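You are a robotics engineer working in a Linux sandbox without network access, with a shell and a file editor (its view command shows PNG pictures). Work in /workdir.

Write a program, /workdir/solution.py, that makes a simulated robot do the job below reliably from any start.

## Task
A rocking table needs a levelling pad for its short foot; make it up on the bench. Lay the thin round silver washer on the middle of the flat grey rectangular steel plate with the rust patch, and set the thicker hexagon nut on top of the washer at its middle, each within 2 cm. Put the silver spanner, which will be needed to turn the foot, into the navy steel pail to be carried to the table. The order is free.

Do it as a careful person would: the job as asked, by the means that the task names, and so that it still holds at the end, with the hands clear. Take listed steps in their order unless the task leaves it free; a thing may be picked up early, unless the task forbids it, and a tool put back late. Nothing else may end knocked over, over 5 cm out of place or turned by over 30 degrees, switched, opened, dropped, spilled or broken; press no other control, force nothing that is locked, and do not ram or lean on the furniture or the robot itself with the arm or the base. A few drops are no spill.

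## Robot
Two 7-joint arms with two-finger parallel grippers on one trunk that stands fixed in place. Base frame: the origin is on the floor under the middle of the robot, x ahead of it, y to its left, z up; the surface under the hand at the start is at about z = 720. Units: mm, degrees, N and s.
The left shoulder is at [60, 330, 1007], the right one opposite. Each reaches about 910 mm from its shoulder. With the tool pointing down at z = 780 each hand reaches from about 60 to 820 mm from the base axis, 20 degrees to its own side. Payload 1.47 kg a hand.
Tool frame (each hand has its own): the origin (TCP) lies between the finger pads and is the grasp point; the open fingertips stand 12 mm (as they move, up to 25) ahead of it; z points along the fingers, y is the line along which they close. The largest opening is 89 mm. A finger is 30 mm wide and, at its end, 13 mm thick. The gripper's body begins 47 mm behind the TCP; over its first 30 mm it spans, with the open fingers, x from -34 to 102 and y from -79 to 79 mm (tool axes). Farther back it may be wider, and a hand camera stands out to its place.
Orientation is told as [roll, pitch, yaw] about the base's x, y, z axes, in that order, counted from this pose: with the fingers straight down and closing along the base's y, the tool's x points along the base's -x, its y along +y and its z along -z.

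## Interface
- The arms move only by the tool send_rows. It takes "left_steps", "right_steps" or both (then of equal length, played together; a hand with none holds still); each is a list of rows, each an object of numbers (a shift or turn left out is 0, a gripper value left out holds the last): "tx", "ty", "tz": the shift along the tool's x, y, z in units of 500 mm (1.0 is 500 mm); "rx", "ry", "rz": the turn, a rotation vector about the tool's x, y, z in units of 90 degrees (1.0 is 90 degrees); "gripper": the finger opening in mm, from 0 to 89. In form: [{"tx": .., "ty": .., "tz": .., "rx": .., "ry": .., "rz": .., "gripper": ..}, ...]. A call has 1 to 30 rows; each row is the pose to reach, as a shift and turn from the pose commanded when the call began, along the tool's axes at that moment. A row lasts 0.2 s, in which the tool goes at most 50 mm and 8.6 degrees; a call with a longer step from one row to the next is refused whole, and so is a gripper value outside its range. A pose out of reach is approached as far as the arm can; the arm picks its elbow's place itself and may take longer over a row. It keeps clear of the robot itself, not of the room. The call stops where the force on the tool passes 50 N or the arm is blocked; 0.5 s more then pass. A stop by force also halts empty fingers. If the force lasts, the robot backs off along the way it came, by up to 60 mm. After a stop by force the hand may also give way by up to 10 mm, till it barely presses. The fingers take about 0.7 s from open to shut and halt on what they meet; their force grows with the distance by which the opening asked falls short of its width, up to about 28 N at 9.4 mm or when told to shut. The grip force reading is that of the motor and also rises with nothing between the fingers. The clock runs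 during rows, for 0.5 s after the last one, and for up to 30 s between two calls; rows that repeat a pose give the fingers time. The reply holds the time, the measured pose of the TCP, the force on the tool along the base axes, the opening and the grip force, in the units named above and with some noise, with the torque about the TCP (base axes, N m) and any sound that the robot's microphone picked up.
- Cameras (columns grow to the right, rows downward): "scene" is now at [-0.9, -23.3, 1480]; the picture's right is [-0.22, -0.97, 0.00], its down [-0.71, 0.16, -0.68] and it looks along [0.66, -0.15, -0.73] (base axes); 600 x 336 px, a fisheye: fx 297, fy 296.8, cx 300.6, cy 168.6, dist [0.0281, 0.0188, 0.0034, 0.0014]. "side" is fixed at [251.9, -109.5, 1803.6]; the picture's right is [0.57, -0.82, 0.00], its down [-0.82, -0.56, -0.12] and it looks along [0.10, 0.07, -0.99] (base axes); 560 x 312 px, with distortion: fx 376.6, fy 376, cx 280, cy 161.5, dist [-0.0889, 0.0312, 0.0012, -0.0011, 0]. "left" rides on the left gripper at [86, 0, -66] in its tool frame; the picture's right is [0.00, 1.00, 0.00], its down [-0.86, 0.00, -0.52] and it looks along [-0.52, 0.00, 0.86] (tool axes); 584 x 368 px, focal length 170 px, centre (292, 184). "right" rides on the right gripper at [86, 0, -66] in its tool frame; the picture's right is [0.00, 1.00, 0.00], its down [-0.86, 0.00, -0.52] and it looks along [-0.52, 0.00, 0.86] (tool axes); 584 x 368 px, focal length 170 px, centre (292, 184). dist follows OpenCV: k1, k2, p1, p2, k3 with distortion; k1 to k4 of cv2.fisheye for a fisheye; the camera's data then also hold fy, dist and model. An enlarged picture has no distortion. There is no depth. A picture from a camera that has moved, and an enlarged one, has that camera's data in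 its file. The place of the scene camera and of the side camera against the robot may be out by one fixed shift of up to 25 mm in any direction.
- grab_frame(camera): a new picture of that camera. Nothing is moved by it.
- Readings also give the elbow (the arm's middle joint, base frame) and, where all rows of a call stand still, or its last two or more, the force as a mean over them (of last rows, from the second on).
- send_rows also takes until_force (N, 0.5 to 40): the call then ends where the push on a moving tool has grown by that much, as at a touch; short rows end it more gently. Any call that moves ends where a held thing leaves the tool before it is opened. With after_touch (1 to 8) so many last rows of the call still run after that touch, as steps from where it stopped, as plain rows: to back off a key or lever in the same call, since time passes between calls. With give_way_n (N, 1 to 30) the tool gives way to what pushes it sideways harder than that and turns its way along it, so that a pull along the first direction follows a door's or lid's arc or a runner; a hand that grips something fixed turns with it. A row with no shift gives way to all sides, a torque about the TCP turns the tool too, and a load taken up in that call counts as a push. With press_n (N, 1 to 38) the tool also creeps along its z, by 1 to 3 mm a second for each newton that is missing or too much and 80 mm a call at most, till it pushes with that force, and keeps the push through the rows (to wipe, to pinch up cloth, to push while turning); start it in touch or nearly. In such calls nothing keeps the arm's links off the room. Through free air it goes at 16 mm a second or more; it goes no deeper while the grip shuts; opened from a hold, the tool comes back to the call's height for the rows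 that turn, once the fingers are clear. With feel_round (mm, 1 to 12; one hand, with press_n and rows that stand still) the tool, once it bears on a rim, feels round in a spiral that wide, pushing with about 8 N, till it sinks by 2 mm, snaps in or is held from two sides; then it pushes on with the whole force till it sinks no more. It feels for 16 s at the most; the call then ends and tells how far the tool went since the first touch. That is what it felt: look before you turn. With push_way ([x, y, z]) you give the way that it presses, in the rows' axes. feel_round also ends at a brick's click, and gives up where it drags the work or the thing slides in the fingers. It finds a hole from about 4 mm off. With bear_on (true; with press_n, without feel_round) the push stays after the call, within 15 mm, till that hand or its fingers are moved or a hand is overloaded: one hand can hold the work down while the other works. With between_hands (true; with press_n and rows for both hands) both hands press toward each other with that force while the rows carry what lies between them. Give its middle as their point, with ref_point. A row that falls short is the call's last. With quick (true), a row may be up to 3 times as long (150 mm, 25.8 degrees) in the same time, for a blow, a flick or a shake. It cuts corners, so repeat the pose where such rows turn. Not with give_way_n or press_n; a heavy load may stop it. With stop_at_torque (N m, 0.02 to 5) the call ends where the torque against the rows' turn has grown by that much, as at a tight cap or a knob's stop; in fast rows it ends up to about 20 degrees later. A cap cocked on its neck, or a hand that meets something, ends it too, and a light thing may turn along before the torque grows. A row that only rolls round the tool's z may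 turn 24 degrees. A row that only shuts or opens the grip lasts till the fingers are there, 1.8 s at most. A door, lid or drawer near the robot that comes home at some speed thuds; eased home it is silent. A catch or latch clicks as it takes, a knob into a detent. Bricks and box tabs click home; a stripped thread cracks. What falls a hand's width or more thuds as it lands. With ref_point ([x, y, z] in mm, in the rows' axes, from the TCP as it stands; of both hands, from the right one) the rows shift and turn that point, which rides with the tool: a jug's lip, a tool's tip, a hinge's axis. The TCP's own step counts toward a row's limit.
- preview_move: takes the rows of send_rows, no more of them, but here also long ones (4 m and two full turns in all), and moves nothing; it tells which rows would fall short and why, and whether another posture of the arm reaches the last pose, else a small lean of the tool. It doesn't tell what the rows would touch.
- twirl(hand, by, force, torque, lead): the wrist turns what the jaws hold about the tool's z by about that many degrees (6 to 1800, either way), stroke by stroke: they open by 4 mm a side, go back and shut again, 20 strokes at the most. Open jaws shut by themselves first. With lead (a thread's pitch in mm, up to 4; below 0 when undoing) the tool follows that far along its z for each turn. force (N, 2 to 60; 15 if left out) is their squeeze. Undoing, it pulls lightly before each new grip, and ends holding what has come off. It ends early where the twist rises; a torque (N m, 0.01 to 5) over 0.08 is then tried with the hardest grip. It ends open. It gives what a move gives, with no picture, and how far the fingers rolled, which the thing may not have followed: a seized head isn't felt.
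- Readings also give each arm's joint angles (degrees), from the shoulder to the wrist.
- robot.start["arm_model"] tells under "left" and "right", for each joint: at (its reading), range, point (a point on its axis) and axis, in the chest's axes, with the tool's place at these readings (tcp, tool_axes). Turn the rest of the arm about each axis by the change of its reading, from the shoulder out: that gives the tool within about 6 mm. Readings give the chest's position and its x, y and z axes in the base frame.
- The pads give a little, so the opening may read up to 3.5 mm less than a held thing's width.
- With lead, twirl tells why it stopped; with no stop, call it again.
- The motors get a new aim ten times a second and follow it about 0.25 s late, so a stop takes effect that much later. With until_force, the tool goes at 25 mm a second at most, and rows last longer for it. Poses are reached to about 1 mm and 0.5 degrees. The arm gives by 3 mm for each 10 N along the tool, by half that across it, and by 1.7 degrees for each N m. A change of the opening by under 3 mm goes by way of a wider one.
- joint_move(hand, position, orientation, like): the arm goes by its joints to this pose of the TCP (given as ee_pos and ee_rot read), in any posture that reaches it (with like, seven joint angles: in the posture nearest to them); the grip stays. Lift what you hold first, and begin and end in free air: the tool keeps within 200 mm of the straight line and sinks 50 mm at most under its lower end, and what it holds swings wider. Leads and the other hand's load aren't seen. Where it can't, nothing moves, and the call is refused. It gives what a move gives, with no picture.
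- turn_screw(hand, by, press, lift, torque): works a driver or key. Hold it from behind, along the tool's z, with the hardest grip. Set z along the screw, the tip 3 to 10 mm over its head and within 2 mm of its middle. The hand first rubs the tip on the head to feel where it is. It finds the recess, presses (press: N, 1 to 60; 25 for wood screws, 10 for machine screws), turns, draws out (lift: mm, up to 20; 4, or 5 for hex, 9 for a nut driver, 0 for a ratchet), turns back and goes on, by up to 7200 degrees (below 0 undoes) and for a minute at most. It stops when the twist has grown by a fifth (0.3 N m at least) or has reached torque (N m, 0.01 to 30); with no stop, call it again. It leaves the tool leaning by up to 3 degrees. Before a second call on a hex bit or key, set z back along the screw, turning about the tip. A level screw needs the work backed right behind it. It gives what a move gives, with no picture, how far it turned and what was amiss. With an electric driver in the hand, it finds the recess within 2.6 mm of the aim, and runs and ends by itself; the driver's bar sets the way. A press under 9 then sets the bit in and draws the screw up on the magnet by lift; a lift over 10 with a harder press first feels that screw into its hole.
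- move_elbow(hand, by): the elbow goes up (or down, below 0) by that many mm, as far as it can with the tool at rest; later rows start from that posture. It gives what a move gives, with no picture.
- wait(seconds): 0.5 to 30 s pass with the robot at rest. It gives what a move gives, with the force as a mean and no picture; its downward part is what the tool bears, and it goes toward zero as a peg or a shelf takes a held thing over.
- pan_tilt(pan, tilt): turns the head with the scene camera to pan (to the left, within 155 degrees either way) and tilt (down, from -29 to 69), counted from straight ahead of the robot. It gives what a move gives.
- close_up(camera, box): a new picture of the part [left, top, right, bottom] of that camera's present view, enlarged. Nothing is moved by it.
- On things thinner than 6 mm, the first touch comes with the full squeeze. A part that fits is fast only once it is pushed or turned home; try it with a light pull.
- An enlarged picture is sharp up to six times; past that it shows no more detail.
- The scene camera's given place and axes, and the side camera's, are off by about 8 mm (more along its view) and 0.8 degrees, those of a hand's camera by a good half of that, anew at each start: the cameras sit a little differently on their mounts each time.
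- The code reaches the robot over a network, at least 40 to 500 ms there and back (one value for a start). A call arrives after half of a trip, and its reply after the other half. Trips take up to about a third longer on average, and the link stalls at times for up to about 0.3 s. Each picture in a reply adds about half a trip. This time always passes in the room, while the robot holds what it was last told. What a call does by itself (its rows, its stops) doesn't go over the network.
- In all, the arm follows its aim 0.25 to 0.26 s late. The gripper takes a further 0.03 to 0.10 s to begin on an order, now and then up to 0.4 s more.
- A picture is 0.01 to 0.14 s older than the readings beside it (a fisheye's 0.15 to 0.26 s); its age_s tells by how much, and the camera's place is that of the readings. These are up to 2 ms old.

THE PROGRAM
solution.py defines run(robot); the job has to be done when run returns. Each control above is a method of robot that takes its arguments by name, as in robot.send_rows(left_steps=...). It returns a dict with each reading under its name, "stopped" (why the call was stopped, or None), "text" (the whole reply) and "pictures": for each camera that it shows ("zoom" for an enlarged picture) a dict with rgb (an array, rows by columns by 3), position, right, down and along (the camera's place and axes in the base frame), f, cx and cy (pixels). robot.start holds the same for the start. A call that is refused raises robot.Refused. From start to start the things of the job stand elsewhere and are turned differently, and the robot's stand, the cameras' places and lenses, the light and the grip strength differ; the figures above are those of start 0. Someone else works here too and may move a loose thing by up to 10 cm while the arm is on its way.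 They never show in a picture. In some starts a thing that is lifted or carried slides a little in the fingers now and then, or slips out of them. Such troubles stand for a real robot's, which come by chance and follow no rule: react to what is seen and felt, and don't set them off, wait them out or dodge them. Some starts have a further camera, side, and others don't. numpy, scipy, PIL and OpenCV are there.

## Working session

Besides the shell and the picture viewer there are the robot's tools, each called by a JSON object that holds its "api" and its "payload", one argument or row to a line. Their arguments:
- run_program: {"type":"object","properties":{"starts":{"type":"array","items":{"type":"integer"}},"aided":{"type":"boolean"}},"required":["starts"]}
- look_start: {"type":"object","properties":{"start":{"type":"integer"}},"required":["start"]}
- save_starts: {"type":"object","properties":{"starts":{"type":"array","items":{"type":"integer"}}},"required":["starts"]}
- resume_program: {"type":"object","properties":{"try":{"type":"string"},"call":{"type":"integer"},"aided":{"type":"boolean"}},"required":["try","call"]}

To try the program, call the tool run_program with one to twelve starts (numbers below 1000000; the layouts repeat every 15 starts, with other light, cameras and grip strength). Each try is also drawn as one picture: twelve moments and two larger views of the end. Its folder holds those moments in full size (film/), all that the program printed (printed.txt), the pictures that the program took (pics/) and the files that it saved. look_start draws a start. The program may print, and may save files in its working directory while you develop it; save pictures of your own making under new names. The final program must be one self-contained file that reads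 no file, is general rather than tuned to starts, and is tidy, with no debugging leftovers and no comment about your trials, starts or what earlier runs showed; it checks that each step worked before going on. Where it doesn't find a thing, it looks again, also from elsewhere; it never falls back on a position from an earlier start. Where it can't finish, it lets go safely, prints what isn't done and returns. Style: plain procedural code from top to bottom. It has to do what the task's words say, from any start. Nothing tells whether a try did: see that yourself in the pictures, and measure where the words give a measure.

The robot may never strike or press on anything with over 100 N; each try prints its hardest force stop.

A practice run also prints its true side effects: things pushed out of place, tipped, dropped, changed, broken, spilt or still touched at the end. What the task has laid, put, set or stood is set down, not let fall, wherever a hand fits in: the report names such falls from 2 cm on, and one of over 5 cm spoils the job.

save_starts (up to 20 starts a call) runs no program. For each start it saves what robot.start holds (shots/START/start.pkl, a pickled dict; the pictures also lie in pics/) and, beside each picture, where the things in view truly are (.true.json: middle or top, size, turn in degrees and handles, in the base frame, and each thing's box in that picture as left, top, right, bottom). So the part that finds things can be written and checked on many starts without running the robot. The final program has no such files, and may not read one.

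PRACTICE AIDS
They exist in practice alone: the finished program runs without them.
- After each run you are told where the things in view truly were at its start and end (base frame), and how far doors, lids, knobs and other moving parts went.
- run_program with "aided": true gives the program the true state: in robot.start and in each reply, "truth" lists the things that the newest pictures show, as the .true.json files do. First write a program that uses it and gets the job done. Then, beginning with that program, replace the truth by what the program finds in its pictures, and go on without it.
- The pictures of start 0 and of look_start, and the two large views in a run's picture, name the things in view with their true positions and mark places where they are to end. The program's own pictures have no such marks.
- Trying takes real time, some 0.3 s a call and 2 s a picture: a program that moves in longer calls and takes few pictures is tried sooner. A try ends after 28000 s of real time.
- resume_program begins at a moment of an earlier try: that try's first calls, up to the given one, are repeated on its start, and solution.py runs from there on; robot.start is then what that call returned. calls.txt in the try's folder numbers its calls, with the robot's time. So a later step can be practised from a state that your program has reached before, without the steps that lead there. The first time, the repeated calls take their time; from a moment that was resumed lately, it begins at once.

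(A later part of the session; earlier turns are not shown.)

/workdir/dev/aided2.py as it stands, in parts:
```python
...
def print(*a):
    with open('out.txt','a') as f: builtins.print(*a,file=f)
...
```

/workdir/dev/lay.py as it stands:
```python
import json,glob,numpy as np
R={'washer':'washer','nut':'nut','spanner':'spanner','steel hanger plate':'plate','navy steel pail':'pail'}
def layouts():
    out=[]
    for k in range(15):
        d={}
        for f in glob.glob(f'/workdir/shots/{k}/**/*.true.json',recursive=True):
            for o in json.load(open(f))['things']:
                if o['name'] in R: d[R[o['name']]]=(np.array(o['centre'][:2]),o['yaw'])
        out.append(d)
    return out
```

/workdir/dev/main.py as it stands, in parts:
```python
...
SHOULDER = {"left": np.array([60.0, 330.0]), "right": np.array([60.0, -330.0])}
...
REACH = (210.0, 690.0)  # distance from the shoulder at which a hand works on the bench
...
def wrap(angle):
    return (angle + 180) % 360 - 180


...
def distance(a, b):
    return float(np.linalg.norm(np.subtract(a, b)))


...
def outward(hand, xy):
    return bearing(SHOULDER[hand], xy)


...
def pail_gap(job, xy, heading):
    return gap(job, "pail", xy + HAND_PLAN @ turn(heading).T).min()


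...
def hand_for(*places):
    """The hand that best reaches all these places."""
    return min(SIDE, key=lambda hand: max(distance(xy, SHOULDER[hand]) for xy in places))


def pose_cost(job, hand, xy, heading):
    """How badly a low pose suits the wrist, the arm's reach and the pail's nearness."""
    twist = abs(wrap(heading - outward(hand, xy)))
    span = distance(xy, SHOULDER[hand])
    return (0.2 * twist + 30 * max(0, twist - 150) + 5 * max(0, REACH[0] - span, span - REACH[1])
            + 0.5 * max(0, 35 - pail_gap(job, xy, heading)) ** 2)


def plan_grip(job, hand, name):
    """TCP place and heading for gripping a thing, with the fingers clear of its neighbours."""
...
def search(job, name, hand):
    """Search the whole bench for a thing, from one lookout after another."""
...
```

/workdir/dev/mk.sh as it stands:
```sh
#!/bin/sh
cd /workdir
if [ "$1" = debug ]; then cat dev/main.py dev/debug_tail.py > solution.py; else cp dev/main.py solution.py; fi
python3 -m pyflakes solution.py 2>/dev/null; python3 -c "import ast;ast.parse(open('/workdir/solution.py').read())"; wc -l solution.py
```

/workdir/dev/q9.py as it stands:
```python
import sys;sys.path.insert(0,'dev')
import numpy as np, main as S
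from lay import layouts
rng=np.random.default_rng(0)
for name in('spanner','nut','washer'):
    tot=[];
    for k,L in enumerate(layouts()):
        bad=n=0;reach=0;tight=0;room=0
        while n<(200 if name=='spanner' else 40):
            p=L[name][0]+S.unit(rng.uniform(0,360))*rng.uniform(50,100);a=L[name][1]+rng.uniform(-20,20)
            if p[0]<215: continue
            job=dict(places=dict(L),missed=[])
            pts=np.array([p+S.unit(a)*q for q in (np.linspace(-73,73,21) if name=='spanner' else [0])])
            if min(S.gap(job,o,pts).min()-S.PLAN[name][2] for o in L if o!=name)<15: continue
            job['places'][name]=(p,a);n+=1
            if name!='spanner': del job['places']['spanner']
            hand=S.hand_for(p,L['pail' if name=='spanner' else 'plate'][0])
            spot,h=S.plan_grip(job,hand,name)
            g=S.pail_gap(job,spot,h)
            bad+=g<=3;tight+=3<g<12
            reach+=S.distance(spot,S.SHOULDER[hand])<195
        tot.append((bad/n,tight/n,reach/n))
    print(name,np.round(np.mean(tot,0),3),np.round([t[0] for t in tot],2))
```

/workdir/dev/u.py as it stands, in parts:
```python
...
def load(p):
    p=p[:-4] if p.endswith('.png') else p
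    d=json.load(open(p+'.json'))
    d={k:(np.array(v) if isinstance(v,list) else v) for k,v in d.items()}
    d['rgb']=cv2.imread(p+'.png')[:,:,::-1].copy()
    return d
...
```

```bash
cd /workdir && python3 - <<'E'
import re
s=open('dev/main.py').read()
old='''    span = distance(xy, SHOULDER[hand])
    return (0.2 * twist + 30 * max(0, twist - 150) + 5 * max(0, REACH[0] - span, span - REACH[1])
            + 0.5 * max(0, 35 - pail_gap(job, xy, heading)) ** 2)
'''
new='''    span, room = distance(xy, SHOULDER[hand]), pail_gap(job, xy, heading)
    return (0.2 * twist + 30 * max(0, twist - 150) + 5 * max(0, REACH[0] - span, span - REACH[1])
            + 0.5 * max(0, 35 - room) ** 2 + 1000 * (room < 4))
'''
assert old in s
open('dev/main.py','w').write(s.replace(old,new))
E
python3 - <<'E'
import sys;sys.path.insert(0,'/workdir/dev')
import numpy as np, main as S, pickle
from lay import layouts
Ls=layouts()
for k,L in enumerate(Ls):
    out=[]
    for name in ('spanner','washer','nut'):
        job=dict(places=dict(L),missed=[])
        if name!='spanner': del job['places']['spanner']
        hand=S.hand_for(L[name][0],L['pail' if name=='spanner' else 'plate'][0])
        spot,h=S.plan_grip(job,hand,name)
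        out.append(f"{name} {hand[0]} gap {S.pail_gap(job,spot,h):.0f} tw {S.wrap(h-S.outward(hand,spot)):.0f} span {S.distance(spot,S.SHOULDER[hand]):.0f}")
    print(k,' | '.join(out))
L=dict(Ls[5]); del L['spanner']
for a in range(0,60,5):
    L['nut']=(np.array([501.,-35]),a)
    job=dict(places=L,missed=[])
    spot,h=S.plan_grip(job,'left','nut'); print(a,S.pail_gap(job,spot,h).round(),S.wrap(h-S.outward('left',spot)).round())
L=dict(Ls[2]); del L['spanner']; print(L)
for a in range(0,60,5):
    L['nut']=(L['nut'][0],a)
    job=dict(places=L,missed=[]);hand=S.hand_for(L['nut'][0],L['plate'][0])
    spot,h=S.plan_grip(job,hand,'nut'); print(hand,a,S.pail_gap(job,spot,h).round(),S.wrap(h-S.outward(hand,spot)).round())
st=pickle.load(open('/workdir/shots/0/start.pkl','rb')); print(st['arm_model']['left']['joints'][-1] if 'joints' in st['arm_model']['left'] else st['arm_model']['left'])
E
```

```text
0 spanner r gap 142 tw -35 span 291 | washer l gap 274 tw 3 span 317 | nut l gap 198 tw -9 span 383
1 spanner r gap 115 tw -105 span 355 | washer l gap 245 tw -3 span 371 | nut l gap 150 tw 13 span 445
2 spanner r gap 60 tw -28 span 250 | washer l gap 149 tw -0 span 356 | nut l gap 7 tw 115 span 404
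3 spanner r gap 60 tw 86 span 364 | washer l gap 359 tw 2 span 311 | nut l gap 206 tw 16 span 302
4 spanner r gap 35 tw -108 span 332 | washer l gap 172 tw -2 span 408 | nut l gap 103 tw 0 span 378
5 spanner r gap 95 tw -93 span 349 | washer l gap 258 tw 1 span 365 | nut l gap 191 tw -11 span 326
6 spanner r gap 123 tw 152 span 305 | washer l gap 208 tw -4 span 324 | nut l gap 148 tw -17 span 386
7 spanner r gap 171 tw 33 span 242 | washer l gap 128 tw 5 span 352 | nut r gap 239 tw -4 span 423
8 spanner r gap 171 tw 116 span 315 | washer l gap 308 tw 1 span 349 | nut l gap 283 tw -25 span 311
9 spanner r gap 103 tw 131 span 489 | washer l gap 181 tw -2 span 374 | nut l gap 200 tw -25 span 393
10 spanner r gap 175 tw 130 span 331 | washer l gap 306 tw 2 span 383 | nut l gap 289 tw -2 span 359
11 spanner r gap 79 tw 91 span 218 | washer l gap 166 tw -2 span 284 | nut l gap 125 tw -15 span 364
12 spanner r gap 69 tw 47 span 248 | washer l gap 326 tw 1 span 291 | nut l gap 176 tw 14 span 300
13 spanner r gap 158 tw 64 span 379 | washer l gap 357 tw -0 span 277 | nut l gap 243 tw 2 span 328
14 spanner r gap 50 tw 108 span 290 | washer l gap 130 tw 5 span 334 | nut l gap 114 tw -11 span 353
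0 14.0 159.0
5 14.0 164.0
10 14.0 169.0
15 14.0 175.0
20 14.0 180.0
25 13.0 -175.0
30 6.0 129.0
35 9.0 134.0
40 12.0 139.0
45 13.0 144.0
50 13.0 149.0
55 13.0 154.0
{'washer': (array([401., 227.]), 73.0), 'plate': (array([479., 123.]), 176.0), 'nut': (array([368.,  63.]), 15.0), 'pail': (array([433., -81.]), -165.0)}
left 0 14.0 161.0
left 5 14.0 166.0
left 10 4.0 110.0
left 15 7.0 115.0
left 20 10.0 120.0
left 25 13.0 125.0
left 30 14.0 130.0
left 35 14.0 135.0
left 40 14.0 140.0
left 45 14.0 145.0
left 50 14.0 150.0
left 55 14.0 155.0
{'at': [45.81, -24.1, -11.28, 114.1, -4.58, 89.58, -144.49], 'range': [[-175.0, 175.0], [-116.0, 118.0], [-175.0, 175.0], [-3.0, 181.0], [-175.0, 175.0], [-95.0, 178.0], [-175.0, 175.0]], 'point': [[60.0, 330.0, 0.0], [60.0, 330.0, 0.0], [-23.4, 415.8, 267.5], [16.7, 389.2, 288.5], [299.5, 194.9, 363.3], [299.5, 194.9, 363.3], [361.4, 150.8, 266.3]], 'axis': [[0.0, 0.0, -1.0], [0.717, 0.6971, 0.0], [0.2846, -0.2927, -0.9129], [0.5787, 0.8116, -0.0798], [-0.8139, 0.581, 0.0072], [0.581, 0.8139, 0.0], [0.0, 0.0001, 1.0]], 'slides': [False, False, False, False, False, False, False], 'tcp': [361.4, 150.8, 116.5], 'tool_axes': [[-1.0, 0.0003, 0.0], [0.0003, 1.0, -0.0001], [0.0, -0.0001, -1.0]]}
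```

```bash
cd /workdir && dev/mk.sh debug
```

```text
949 solution.py
```

{"api": "run_program", "payload": {
  "starts": [47,62,77,41,56,49,44,52,39,51,42,48],
  "aided": true
}}

```text
start 47: the program ran to its end; ended at 322 s after 215 calls; force stops 0; side effects: none; picture: runs/026_start47/film.png
truly, at the start (base frame, mm): washer middle [401.0, 227.0, 721.0], turned 73.0 degrees; steel hanger plate middle [479.0, 123.0, 722.0], turned 176.0 degrees; nut middle [368.0, 63.0, 724.0], turned 15.0 degrees; spanner middle [328.0, -261.0, 724.0], turned -11.0 degrees; navy steel pail middle [433.0, -81.0, 795.0], turned -165.0 degrees
truly, at the end (base frame, mm): washer middle [479.0, 122.0, 726.0], turned 85.0 degrees; steel hanger plate middle [479.0, 123.0, 722.0], turned 176.0 degrees; nut middle [480.0, 122.0, 732.0], turned -44.0 degrees; spanner middle [434.0, -79.0, 728.0], turned 35.0 degrees; navy steel pail middle [433.0, -81.0, 795.0], turned -165.0 degrees; chrome heat shield middle [625.0, 235.0, 728.0], turned -76.0 degrees
At 253 s: the left hand stopped in row 5 (left hand): the held thing left the tool; the commanded pose is now the measured one.
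The washer is 1 mm off the plate's middle, the nut 1 mm off the washer's.
The spanner is in the pail.
The pad is made up.

start 62: the program ran to its end; ended at 241 s after 142 calls; force stops 0; side effects: none; picture: runs/026_start62/film.png
truly, at the start (base frame, mm): washer middle [401.0, 227.0, 721.0], turned 73.0 degrees; steel hanger plate middle [479.0, 123.0, 722.0], turned 176.0 degrees; nut middle [368.0, 63.0, 724.0], turned 15.0 degrees; spanner middle [328.0, -261.0, 724.0], turned -11.0 degrees; navy steel pail middle [433.0, -81.0, 795.0], turned -165.0 degrees
truly, at the end (base frame, mm): washer middle [480.0, 122.0, 726.0], turned 74.0 degrees; steel hanger plate middle [479.0, 123.0, 722.0], turned 176.0 degrees; nut middle [481.0, 121.0, 732.0], turned -44.0 degrees; spanner middle [433.0, -81.0, 728.0], turned 34.0 degrees; navy steel pail middle [433.0, -81.0, 795.0], turned -165.0 degrees; chrome heat shield middle [625.0, 235.0, 728.0], turned -76.0 degrees
The washer is 2 mm off the plate's middle, the nut 1 mm off the washer's.
The spanner is in the pail.
The pad is made up.

start 77: the program ran to its end; ended at 241 s after 143 calls; force stops 0; side effects: none; picture: runs/026_start77/film.png
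truly, at the start (base frame, mm): washer middle [401.0, 227.0, 721.0], turned 73.0 degrees; steel hanger plate middle [479.0, 123.0, 722.0], turned 176.0 degrees; nut middle [368.0, 63.0, 724.0], turned 15.0 degrees; spanner middle [328.0, -261.0, 724.0], turned -11.0 degrees; navy steel pail middle [433.0, -81.0, 795.0], turned -165.0 degrees
truly, at the end (base frame, mm): washer middle [477.0, 123.0, 726.0], turned 74.0 degrees; steel hanger plate middle [479.0, 123.0, 722.0], turned 176.0 degrees; nut middle [477.0, 122.0, 732.0], turned -44.0 degrees; spanner middle [432.0, -81.0, 728.0], turned 35.0 degrees; navy steel pail middle [433.0, -81.0, 795.0], turned -165.0 degrees; chrome heat shield middle [625.0, 235.0, 728.0], turned -76.0 degrees
The washer is 2 mm off the plate's middle, the nut 1 mm off the washer's.
The spanner is in the pail.
The pad is made up.

start 41: the program ran to its end; ended at 223 s after 142 calls; force stops 0; side effects: none; picture: runs/026_start41/film.png
truly, at the start (base frame, mm): washer middle [264.0, 133.0, 721.0], turned 104.0 degrees; steel hanger plate middle [418.0, 63.0, 722.0], turned -36.0 degrees; nut middle [225.0, 6.0, 724.0], turned 102.0 degrees; spanner middle [276.0, -291.0, 724.0], turned 93.0 degrees; navy steel pail middle [473.0, -181.0, 795.0], turned 83.0 degrees; exhaust paint lid middle [625.0, 105.0, 722.0], turned -90.0 degrees
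truly, at the end (base frame, mm): washer middle [418.0, 63.0, 726.0], turned 102.0 degrees; steel hanger plate middle [418.0, 63.0, 722.0], turned -36.0 degrees; nut middle [421.0, 62.0, 732.0], turned 102.0 degrees; spanner middle [473.0, -179.0, 728.0], turned 21.0 degrees; navy steel pail middle [473.0, -181.0, 795.0], turned 83.0 degrees; chrome heat shield middle [625.0, 235.0, 728.0], turned -76.0 degrees
The washer is 1 mm off the plate's middle, the nut 2 mm off the washer's.
The spanner is in the pail.
The pad is made up.

start 56: the program ran to its end; ended at 193 s after 125 calls; force stops 0; side effects: none; picture: runs/026_start56/film.png
truly, at the start (base frame, mm): washer middle [264.0, 133.0, 721.0], turned 104.0 degrees; steel hanger plate middle [418.0, 63.0, 722.0], turned -36.0 degrees; nut middle [225.0, 6.0, 724.0], turned 102.0 degrees; spanner middle [276.0, -291.0, 724.0], turned 93.0 degrees; navy steel pail middle [473.0, -181.0, 795.0], turned 83.0 degrees
truly, at the end (base frame, mm): washer middle [417.0, 62.0, 726.0], turned 103.0 degrees; steel hanger plate middle [418.0, 63.0, 722.0], turned -36.0 degrees; nut middle [418.0, 62.0, 732.0], turned 102.0 degrees; spanner middle [472.0, -178.0, 728.0], turned 21.0 degrees; navy steel pail middle [473.0, -181.0, 795.0], turned 83.0 degrees; chrome heat shield middle [625.0, 235.0, 728.0], turned -76.0 degrees
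The washer is 1 mm off the plate's middle, the nut 1 mm off the washer's.
The spanner is in the pail.
The pad is made up.

start 49: the program ran to its end; ended at 224 s after 124 calls; force stops 0; side effects: none; picture: runs/026_start49/film.png
truly, at the start (base frame, mm): washer middle [435.0, 169.0, 721.0], turned 175.0 degrees; steel hanger plate middle [539.0, 84.0, 722.0], turned 21.0 degrees; nut middle [336.0, 71.0, 724.0], turned 77.0 degrees; spanner middle [384.0, -310.0, 724.0], turned -99.0 degrees; navy steel pail middle [545.0, -163.0, 795.0], turned 80.0 degrees
truly, at the end (base frame, mm): washer middle [539.0, 83.0, 726.0], turned 175.0 degrees; steel hanger plate middle [539.0, 84.0, 722.0], turned 21.0 degrees; nut middle [539.0, 82.0, 732.0], turned 78.0 degrees; spanner middle [545.0, -162.0, 728.0], turned 20.0 degrees; navy steel pail middle [545.0, -163.0, 795.0], turned 80.0 degrees
The washer is 0 mm off the plate's middle, the nut 1 mm off the washer's.
The spanner is in the pail.
The pad is made up.

start 44: the program ran to its end; ended at 221 s after 125 calls; force stops 0; side effects: none; picture: runs/026_start44/film.png
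truly, at the start (base frame, mm): washer middle [324.0, 125.0, 721.0], turned -83.0 degrees; steel hanger plate middle [468.0, 63.0, 722.0], turned 85.0 degrees; nut middle [271.0, 47.0, 724.0], turned -64.0 degrees; spanner middle [291.0, -168.0, 724.0], turned 137.0 degrees; navy steel pail middle [521.0, -148.0, 795.0], turned -43.0 degrees
truly, at the end (base frame, mm): washer middle [468.0, 62.0, 726.0], turned -73.0 degrees; steel hanger plate middle [468.0, 63.0, 722.0], turned 85.0 degrees; nut middle [469.0, 61.0, 732.0], turned -34.0 degrees; spanner middle [520.0, -148.0, 728.0], turned 22.0 degrees; navy steel pail middle [521.0, -148.0, 795.0], turned -43.0 degrees; chrome heat shield middle [625.0, 235.0, 728.0], turned -76.0 degrees
The washer is 1 mm off the plate's middle, the nut 2 mm off the washer's.
The spanner is in the pail.
The pad is made up.

start 52: the program ran to its end; ended at 325 s after 166 calls; force stops 0; side effects: none; picture: runs/026_start52/film.png
truly, at the start (base frame, mm): washer middle [334.0, 109.0, 721.0], turned 126.0 degrees; steel hanger plate middle [389.0, -17.0, 722.0], turned -97.0 degrees; nut middle [233.0, 56.0, 724.0], turned 122.0 degrees; spanner middle [298.0, -208.0, 724.0], turned 57.0 degrees; navy steel pail middle [616.0, -76.0, 795.0], turned 87.0 degrees
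truly, at the end (base frame, mm): washer middle [389.0, -16.0, 726.0], turned 116.0 degrees; steel hanger plate middle [389.0, -17.0, 722.0], turned -97.0 degrees; nut middle [389.0, -16.0, 732.0], turned 122.0 degrees; spanner middle [616.0, -76.0, 728.0], turned 25.0 degrees; navy steel pail middle [616.0, -76.0, 795.0], turned 87.0 degrees; chrome heat shield middle [625.0, 235.0, 728.0], turned -76.0 degrees
At 117 s: the right hand stopped in row 2 (right hand): the held thing left the tool; the commanded pose is now the measured one.
The washer is 1 mm off the plate's middle, the nut 1 mm off the washer's.
The spanner is in the pail.
The pad is made up.

start 39: the program ran to its end; ended at 280 s after 186 calls; force stops 0; side effects: none; picture: runs/026_start39/film.png
truly, at the start (base frame, mm): washer middle [376.0, 130.0, 721.0], turned -64.0 degrees; steel hanger plate middle [530.0, 105.0, 722.0], turned -115.0 degrees; nut middle [345.0, 59.0, 724.0], turned 111.0 degrees; spanner middle [418.0, -26.0, 724.0], turned 169.0 degrees; navy steel pail middle [694.0, -97.0, 795.0], turned -90.0 degrees
truly, at the end (base frame, mm): washer middle [531.0, 104.0, 726.0], turned -64.0 degrees; steel hanger plate middle [530.0, 105.0, 722.0], turned -115.0 degrees; nut middle [529.0, 103.0, 732.0], turned 111.0 degrees; spanner middle [696.0, -94.0, 728.0], turned 21.0 degrees; navy steel pail middle [694.0, -97.0, 795.0], turned -91.0 degrees
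At 105 s: the right hand stopped in row 4 (right hand): the held thing left the tool; the commanded pose is now the measured one.
The washer is 2 mm off the plate's middle, the nut 1 mm off the washer's.
The spanner is in the pail.
The pad is made up.

start 51: the program ran to its end; ended at 195 s after 124 calls; force stops 0; side effects: none; picture: runs/026_start51/film.png
truly, at the start (base frame, mm): washer middle [356.0, 198.0, 721.0], turned 72.0 degrees; steel hanger plate middle [410.0, 126.0, 722.0], turned 6.0 degrees; nut middle [306.0, 32.0, 724.0], turned 53.0 degrees; spanner middle [305.0, -196.0, 724.0], turned 178.0 degrees; navy steel pail middle [602.0, -133.0, 795.0], turned -145.0 degrees
truly, at the end (base frame, mm): washer middle [409.0, 125.0, 726.0], turned 73.0 degrees; steel hanger plate middle [410.0, 126.0, 722.0], turned 6.0 degrees; nut middle [408.0, 125.0, 732.0], turned 54.0 degrees; spanner middle [602.0, -132.0, 728.0], turned 21.0 degrees; navy steel pail middle [602.0, -133.0, 795.0], turned -145.0 degrees; chrome heat shield middle [625.0, 285.0, 728.0], turned -76.0 degrees
The washer is 2 mm off the plate's middle, the nut 0 mm off the washer's.
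The spanner is in the pail.
The pad is made up.

start 42: the program ran to its end; ended at 266 s after 172 calls; force stops 0; side effects: none; picture: runs/026_start42/film.png
truly, at the start (base frame, mm): washer middle [348.0, 286.0, 721.0], turned 132.0 degrees; steel hanger plate middle [479.0, 117.0, 722.0], turned -179.0 degrees; nut middle [285.0, 132.0, 724.0], turned -87.0 degrees; spanner middle [298.0, -204.0, 724.0], turned 70.0 degrees; navy steel pail middle [511.0, -173.0, 795.0], turned -155.0 degrees; chrome heat shield middle [625.0, 235.0, 728.0], turned -76.0 degrees
truly, at the end (base frame, mm): washer middle [479.0, 116.0, 726.0], turned 131.0 degrees; steel hanger plate middle [479.0, 117.0, 722.0], turned -179.0 degrees; nut middle [478.0, 117.0, 732.0], turned -87.0 degrees; spanner middle [512.0, -171.0, 728.0], turned 20.0 degrees; navy steel pail middle [511.0, -173.0, 795.0], turned -155.0 degrees; chrome heat shield middle [625.0, 235.0, 728.0], turned -76.0 degrees
At 81 s: the right hand stopped in row 7 (right hand): the held thing left the tool; the commanded pose is now the measured one.
At 111 s: the right hand stopped in row 4 (right hand): the held thing left the tool; the commanded pose is now the measured one.
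The washer is 1 mm off the plate's middle, the nut 1 mm off the washer's.
The spanner is in the pail.
The pad is made up.

start 48: the program ran to its end; ended at 252 s after 152 calls; force stops 0; side effects: none; picture: runs/026_start48/film.png
truly, at the start (base frame, mm): washer middle [370.0, 352.0, 721.0], turned -54.0 degrees; steel hanger plate middle [437.0, 166.0, 722.0], turned -70.0 degrees; nut middle [322.0, 180.0, 724.0], turned -14.0 degrees; spanner middle [268.0, -28.0, 724.0], turned 137.0 degrees; navy steel pail middle [467.0, -165.0, 795.0], turned 2.0 degrees; chrome heat shield middle [625.0, 285.0, 728.0], turned -76.0 degrees
truly, at the end (base frame, mm): washer middle [436.0, 165.0, 726.0], turned -53.0 degrees; steel hanger plate middle [437.0, 166.0, 722.0], turned -70.0 degrees; nut middle [437.0, 165.0, 732.0], turned -14.0 degrees; spanner middle [467.0, -165.0, 728.0], turned 23.0 degrees; navy steel pail middle [467.0, -165.0, 795.0], turned 2.0 degrees; chrome heat shield middle [625.0, 285.0, 728.0], turned -76.0 degrees
The washer is 1 mm off the plate's middle, the nut 1 mm off the washer's.
The spanner is in the pail.
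The pad is made up.
```

```bash
cd /workdir && cat dev/q6.py; python3 dev/q6.py runs/026_* 2>&1 | tail -40
```

```text
import sys,glob;sys.path.insert(0,'dev')
from tr import *
import main as S
for d in sorted(sum([glob.glob(a) for a in sys.argv[1:]],[]),key=lambda s:(s.split('_')[0],int(s.split('start')[1]))):
    L=loadrun(d);last={};out=[];held=None;prev=None
    for c in L['calls']:
        if c['call']=='send_rows':
            h='left' if 'left_steps' in c['opts'] else 'right'
            if c['stopped'] and 'left the tool' in c['stopped']:
                out.append(f"SLIP t={c['time']:.0f} {h} at {np.round(c[h+'_ee_pos'])} from {np.round(prev[h+'_ee_pos'])} {c['stack'][2:4]}")
            prev=c
    # moved things, from the program's own sightings
    for m in L['matches']:
        nm=m['name']
        if nm not in('washer','nut','spanner','plate','pail') or m['result'][0]<S.SHAPE[nm]['sure'] or 'likely_places' in m['stack']: continue
        p=m['result'][1]
        if nm in last and np.linalg.norm(p-last[nm][0])>8:
            job=dict(places=last)
            g={o:round(float(S.gap(job,o,p))) for o in last if o!=nm}
            if not(nm=='washer' and g.get('plate',1)<-25):
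                out.append(f"MOVED {nm} {last[nm][0].round()}->{p.round()} d={np.linalg.norm(p-last[nm][0]):.0f} turn {S.wrap(m['result'][2]-last[nm][1]):.0f} gaps {g}")
        last[nm]=(p,m['result'][2])
    for o in out: print(d[5:],o)
026_start39 SLIP t=105 right at [446. -31. 769.] from [448. -30. 745.] ['move', 'pick']
026_start39 MOVED spanner [418. -25.]->[366. -21.] d=51 turn 0 gaps {'pail': 236}
026_start39 MOVED spanner [366. -21.]->[696. -94.] d=337 turn -150 gaps {'pail': -97}
026_start41 MOVED spanner [ 276. -292.]->[ 472. -178.] d=226 turn -72 gaps {'pail': -98}
026_start42 SLIP t=81 right at [ 288. -234.  871.] from [ 288. -234.  770.] ['move', 'rise']
026_start42 SLIP t=111 right at [ 280. -238.  770.] from [ 280. -238.  745.] ['move', 'pick']
026_start42 MOVED spanner [ 289. -210.]->[ 512. -171.] d=226 turn -48 gaps {'pail': -98}
026_start44 MOVED spanner [ 291. -169.]->[ 519. -150.] d=229 turn -114 gaps {'pail': -98}
026_start47 SLIP t=253 left at [450. 134. 774.] from [401. 227. 773.] ['move', 'go_low']
026_start47 MOVED spanner [ 323. -260.]->[ 386. -237.] d=67 turn 4 gaps {'pail': 63}
026_start47 MOVED spanner [ 382. -238.]->[432. -79.] d=167 turn 42 gaps {'pail': -98}
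026_start47 MOVED washer [401. 226.]->[407. 217.] d=11 turn 0 gaps {'pail': 198, 'spanner': 253, 'plate': 60, 'nut': 149}
026_start48 MOVED spanner [268. -29.]->[ 467. -165.] d=241 turn -115 gaps {'pail': -99}
026_start49 MOVED spanner [ 385. -310.]->[ 546. -162.] d=219 turn 119 gaps {'pail': -99}
026_start51 MOVED spanner [ 304. -196.]->[ 601. -131.] d=304 turn -157 gaps {'pail': -98}
026_start52 SLIP t=117 right at [ 324. -247.  757.] from [ 324. -247.  750.] ['move', 'rise']
026_start52 MOVED spanner [ 297. -210.]->[ 276. -263.] d=57 turn 0 gaps {'pail': 287}
026_start52 MOVED spanner [ 276. -263.]->[ 313. -251.] d=38 turn -1 gaps {'pail': 249}
026_start52 MOVED spanner [ 312. -252.]->[615. -76.] d=350 turn -31 gaps {'pail': -100}
026_start56 MOVED spanner [ 275. -291.]->[ 471. -178.] d=226 turn -72 gaps {'pail': -97}
026_start62 MOVED spanner [ 326. -262.]->[433. -82.] d=209 turn 45 gaps {'pail': -99}
026_start77 MOVED spanner [ 326. -261.]->[431. -81.] d=209 turn 46 gaps {'pail': -98}
```

```bash
cd /workdir && ls runs | awk -F_ '{print $1}' | uniq -c | tr '\n' ';'; echo; python3 dev/q6.py 'runs/013_*' 'runs/014_*' 'runs/016_*' 'runs/026_*' 2>&1 | grep SLIP; cat dev/tr.py
```

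```text
      1 002;      1 003;      1 004;      1 005;      1 006;      7 007;      7 008;      3 009;      3 010;     12 011;      1 012;      8 013;     12 014;     12 015;      6 016;     12 017;      9 018;      1 019;     10 020;      1 021;      1 022;      1 023;     12 024;     10 025;     12 026;
013_start2 SLIP t=104 right at [ 296. -257.  920.] from [ 295. -255.  794.] ['move', 'rise']
014_start20 SLIP t=73 right at [ 340. -118.  957.] from [ 340. -119.  795.] ['move', 'rise']
014_start22 SLIP t=92 right at [ 277. -243.  795.] from [ 277. -243.  745.] ['move', 'pick']
016_start35 SLIP t=194 left at [446. 105. 773.] from [306. 116. 772.] ['move', 'go_low']
016_start36 SLIP t=177 left at [357. 199. 769.] from [357. 199. 745.] ['move', 'pick']
026_start39 SLIP t=105 right at [446. -31. 769.] from [448. -30. 745.] ['move', 'pick']
026_start42 SLIP t=81 right at [ 288. -234.  871.] from [ 288. -234.  770.] ['move', 'rise']
026_start42 SLIP t=111 right at [ 280. -238.  770.] from [ 280. -238.  745.] ['move', 'pick']
026_start47 SLIP t=253 left at [450. 134. 774.] from [401. 227. 773.] ['move', 'go_low']
026_start52 SLIP t=117 right at [ 324. -247.  757.] from [ 324. -247.  750.] ['move', 'rise']
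import pickle,sys,glob,os,numpy as np
def loadrun(d):
    L=pickle.load(open(d+'/debug.pkl','rb'))
    F=[f for f in sorted(glob.glob(d+'/pics/*zoom.png'),key=lambda f:int(os.path.basename(f).split('_')[0]))]
    L['files']=F or ['x/%03d_zoom.png'%i for i in range(L['npic'])]
    return L
NM={'washer':'washer','washer rim':'washer','nut':'nut','nut hole':'nut','plate':'steel hanger plate','spanner':'spanner','pail':'navy steel pail'}
def tru(T,name):
    for t in T or []:
        if t['name']==NM.get(name.replace('held ','')): return t
if __name__=='__main__':
    d=sys.argv[1];t0=float(sys.argv[2]);t1=float(sys.argv[3]);L=loadrun(d)
    M={};now=0
    for m in L['matches']: M.setdefault(m['ncall'],[]).append(m)
    for i,c in enumerate(L['calls']):
        now=c.get('time',now);c['time']=now
        if not t0<=c['time']<=t1: continue
        if c['call']=='close_up':
            s=''
            for m in M.get(i+1,[]):
                sc,p,a=m['result'];t=tru(m['truth'],m['name'])
                s+=f" [{m['name']} {sc:.2f} @{p.round(1)} {a:.0f}"+(f" true {np.round(t['centre'],1)} {t['yaw']:.0f}" if t else '')+']'
            print(i+1,f"{c['time']:.1f} pic {os.path.basename(L['files'][c['npic']-1])[:-9]}",'<'.join(c['stack'][2:5]),s)
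        else:
            h='left' if ('left_steps' in c['opts'] or c['opts'].get('hand')=='left') else 'right'
            print(i+1,f"{c['time']:.1f} {h[0]}",np.round(c[h+'_ee_pos']).astype(int),np.round(c[h+'_ee_rot']).astype(int),'w',c[h+'_width'],'f',c[h+'_finger_force'],'F',np.round(c[h+'_contact_force']).astype(int),'<'.join(c['stack'][2:5]),(c['stopped'] or '')[:70])
```

```bash
cd /workdir && time python3 dev/q9.py; cat dev/q8.py | head -40; python3 dev/q8.py 'runs/013_*' 'runs/014_*' 'runs/016_*' 'runs/026_*' 2>&1 | tail -40
```

```text
spanner [0.028 0.02  0.055] [0.   0.   0.16 0.01 0.06 0.   0.   0.   0.   0.   0.   0.05 0.04 0.
 0.09]
nut [0.012 0.005 0.   ] [0.   0.   0.18 0.   0.   0.   0.   0.   0.   0.   0.   0.   0.   0.
 0.  ]
washer [0.    0.    0.003] [0. 0. 0. 0. 0. 0. 0. 0. 0. 0. 0. 0. 0. 0. 0.]
# jumps of loose things while not held, from the logged truth
import sys,glob;sys.path.insert(0,'dev')
from tr import *
import main as S
R={'washer':'washer','nut':'nut','spanner':'spanner','steel hanger plate':'plate','navy steel pail':'pail'}
for d in sorted(sum([glob.glob(a) for a in sys.argv[1:]],[])):
    if not os.path.exists(d+'/debug.pkl'): continue
    L=loadrun(d);last={};now=0;touched=set()
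    for i,c in enumerate(L['calls']):
        now=c.get('time',now)
        for t in c.get('truth') or []:
            n=R.get(t['name'])
            if not n: continue
            p=np.array(t['centre'][:2])
            if t['centre'][2]>730 and n!='pail': touched.add(n)
            if n in last and n not in touched and np.linalg.norm(p-last[n][0])>15:
                job=dict(places=last)
                pts=np.array([p+S.unit(t['yaw'])*k for k in (np.linspace(-73,73,21) if n=='spanner' else [0])])
                g={o:round(float(S.gap(job,o,pts).min()-S.PLAN[n][2])) for o in last if o!=n}
                h='left' if 'left_steps' in c['opts'] else 'right'
                print(d[5:],n,last[n][0],'->',p,'d',round(np.linalg.norm(p-last[n][0])),'turn',S.wrap(t['yaw']-last[n][1]),'t',now,g,c['stack'][2:4])
            last[n]=(p,t['yaw'])
013_start1 spanner [ 385. -204.] -> [ 449. -229.] d 69 turn -2.0 t 96.0 {'washer': 312, 'plate': 206, 'nut': 147, 'pail': 99} ['feel_down', 'reach_round']
013_start6 washer [356. 198.] -> [422. 235.] d 76 turn -10.0 t 145.9 {'plate': 60, 'nut': 212, 'spanner': 380, 'pail': 298} ['feel_down', 'reach_round']
014_start23 washer [397. 240.] -> [454. 241.] d 57 turn -8.0 t 125.4 {'plate': 133, 'nut': 226, 'spanner': 432, 'pail': 354} ['feel_down', 'reach_round']
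014_start25 washer [425. 214.] -> [460. 175.] d 52 turn -4.0 t 190.5 {'plate': 64, 'nut': 50, 'spanner': 398, 'pail': 330} ['feel_down', 'reach_round']
014_start26 nut [225.   6.] -> [294. -44.] d 85 turn 1.0 t 148.9 {'washer': 142, 'plate': 115, 'spanner': 171, 'pail': 116} ['feel_down', 'reach_round']
014_start28 spanner [325. -40.] -> [320. -59.] d 20 turn -1.0 t 61.4 {'washer': 218, 'plate': 147, 'nut': 46, 'pail': 177} ['move', 'go_low']
014_start28 spanner [320. -59.] -> [311. -97.] d 39 turn -1.0 t 61.4 {'washer': 256, 'plate': 182, 'nut': 78, 'pail': 179} ['look', 'track']
014_start29 spanner [ 291. -168.] -> [ 347. -235.] d 87 turn 0.0 t 73.2 {'washer': 285, 'plate': 223, 'nut': 209, 'pail': 67} ['feel_down', 'reach_round']
014_start30 spanner [ 302. -127.] -> [ 313. -214.] d 88 turn 8.0 t 71.1 {'washer': 372, 'plate': 138, 'nut': 205, 'pail': 122} ['feel_down', 'reach_round']
014_start31 nut [339. -17.] -> [395. -83.] d 87 turn 12.0 t 241.0 {'washer': 201, 'plate': 154, 'spanner': 204, 'pail': 174} ['feel_down', 'reach_round']
016_start32 spanner [ 328. -261.] -> [ 323. -310.] d 49 turn -13.0 t 78.2 {'washer': 501, 'plate': 394, 'nut': 337, 'pail': 139} ['feel_down', 'reach_round']
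016_start33 spanner [268. -28.] -> [303. -22.] d 36 turn -6.0 t 170.5 {'washer': 312, 'plate': 159, 'nut': 137, 'pail': 31} ['move', 'go_low']
016_start33 spanner [303. -22.] -> [318. -20.] d 15 turn -3.0 t 170.5 {'washer': 302, 'plate': 144, 'nut': 126, 'pail': 21} ['look', 'track']
016_start34 washer [439. 170.] -> [496. 180.] d 58 turn 9.0 t 178.2 {'plate': 58, 'nut': 172, 'spanner': 313, 'pail': 234} ['look', 'track']
016_start34 washer [496. 180.] -> [533. 187.] d 38 turn 0.0 t 180.9 {'plate': 51, 'nut': 207, 'spanner': 309, 'pail': 238} ['move', 'rise']
026_start39 spanner [418. -26.] -> [367. -22.] d 51 turn 1.0 t 133.8 {'washer': 125, 'plate': 89, 'nut': 52, 'pail': 148} ['feel_down', 'reach_round']
026_start47 spanner [ 328. -261.] -> [ 387. -237.] d 64 turn 4.0 t 104.8 {'washer': 435, 'plate': 316, 'nut': 271, 'pail': 45} ['feel_down', 'reach_round']
026_start52 spanner [ 298. -208.] -> [ 277. -262.] d 58 turn 0.0 t 83.0 {'washer': 283, 'plate': 118, 'nut': 246, 'pail': 209} ['feel_down', 'reach_round']
026_start52 spanner [ 277. -262.] -> [ 313. -250.] d 38 turn 0.0 t 115.4 {'washer': 271, 'plate': 100, 'nut': 248, 'pail': 171} ['slide_spanner', 'approach']
real	0m29.454s
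user	0m29.551s
sys	0m0.084s
```

View /workdir/runs/026_start47/film.png

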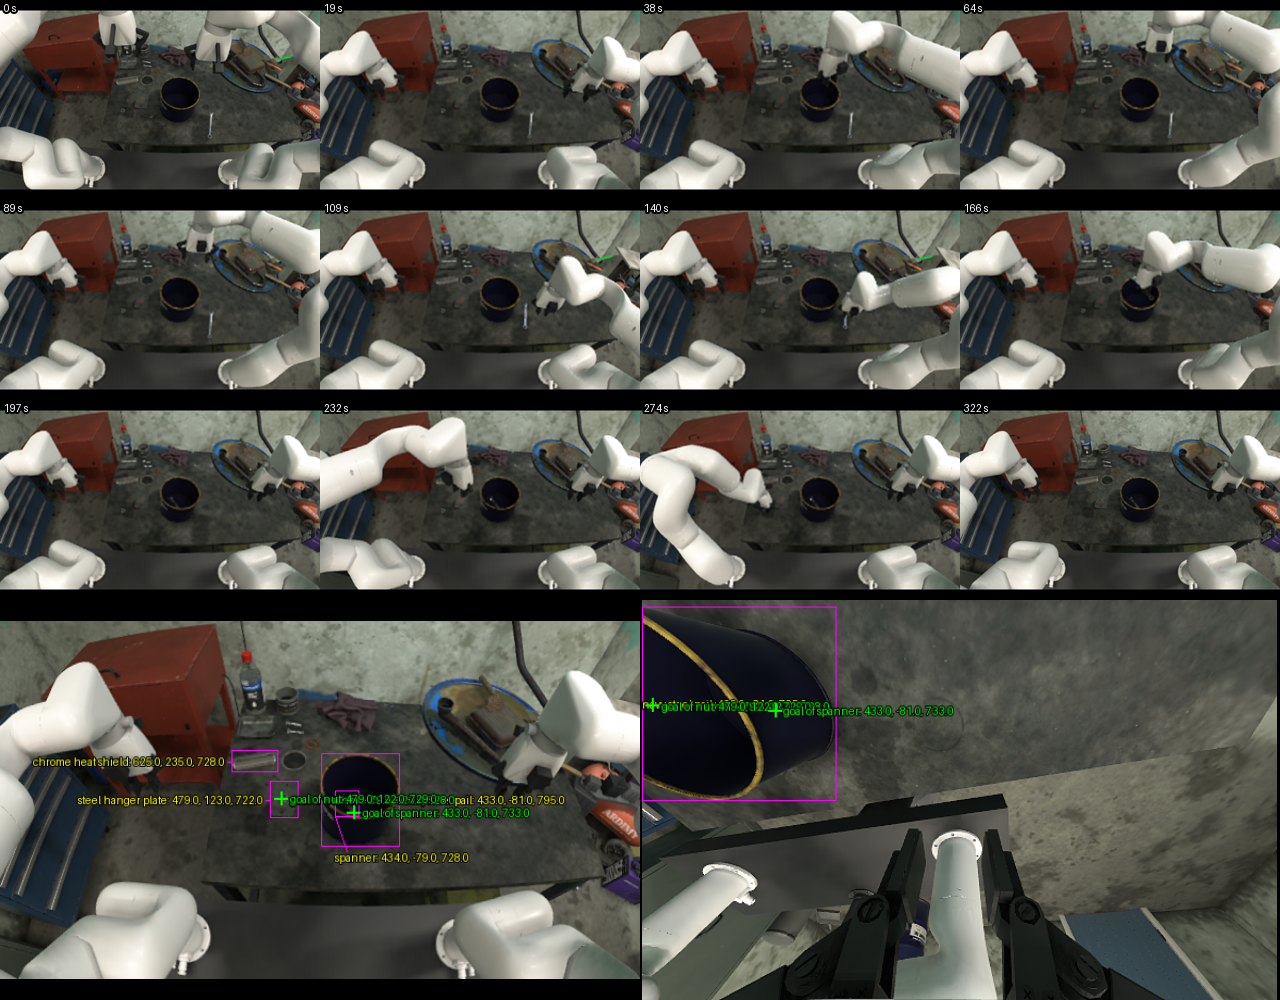

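```bash
cd /workdir && cp dev/main.py dev/main_v3.py && dev/mk.sh && python3 - <<'E'
import ast,re,builtins
src=open('solution.py').read();t=ast.parse(src)
defs=[n.name for n in t.body if isinstance(n,ast.FunctionDef)]+[x.id for n in t.body if isinstance(n,ast.Assign) for tg in n.targets for x in ast.walk(tg) if isinstance(x,ast.Name)]
loads=[n.id for n in ast.walk(t) if isinstance(n,ast.Name) and isinstance(n.ctx,ast.Load)]
print('unused globals',[d for d in defs if d not in loads])
G=set(defs)|{'cv2','np','least_squares','Rotation'}|set(dir(builtins))
for f in t.body:
    if isinstance(f,ast.FunctionDef):
        st={n.id for n in ast.walk(f) if isinstance(n,ast.Name) and isinstance(n.ctx,ast.Store)}|{a.arg for n in ast.walk(f) if isinstance(n,ast.arguments) for a in n.args+([n.vararg] if n.vararg else [])+([n.kwarg] if n.kwarg else [])}|{n.name for n in ast.walk(f) if isinstance(n,ast.ExceptHandler) and n.name}
        ld={n.id for n in ast.walk(f) if isinstance(n,ast.Name) and isinstance(n.ctx,ast.Load)}
        if st-ld-{'_'}: print(f.name,'unused',st-ld-{'_'})
        if ld-st-G: print(f.name,'undefined',ld-st-G)
        if st&set(defs): print(f.name,'shadows',st&set(defs))
print('long',[(i+1,len(l)) for i,l in enumerate(src.splitlines()) if len(l)>108])
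print([l for l in src.splitlines() if re.search(r'truth|debug|pickle|open\(|trial[^s,\]) ]|start \d',l)])
E
```

```text
911 solution.py
unused globals ['run']
long [(467, 109), (711, 109)]
[]
```

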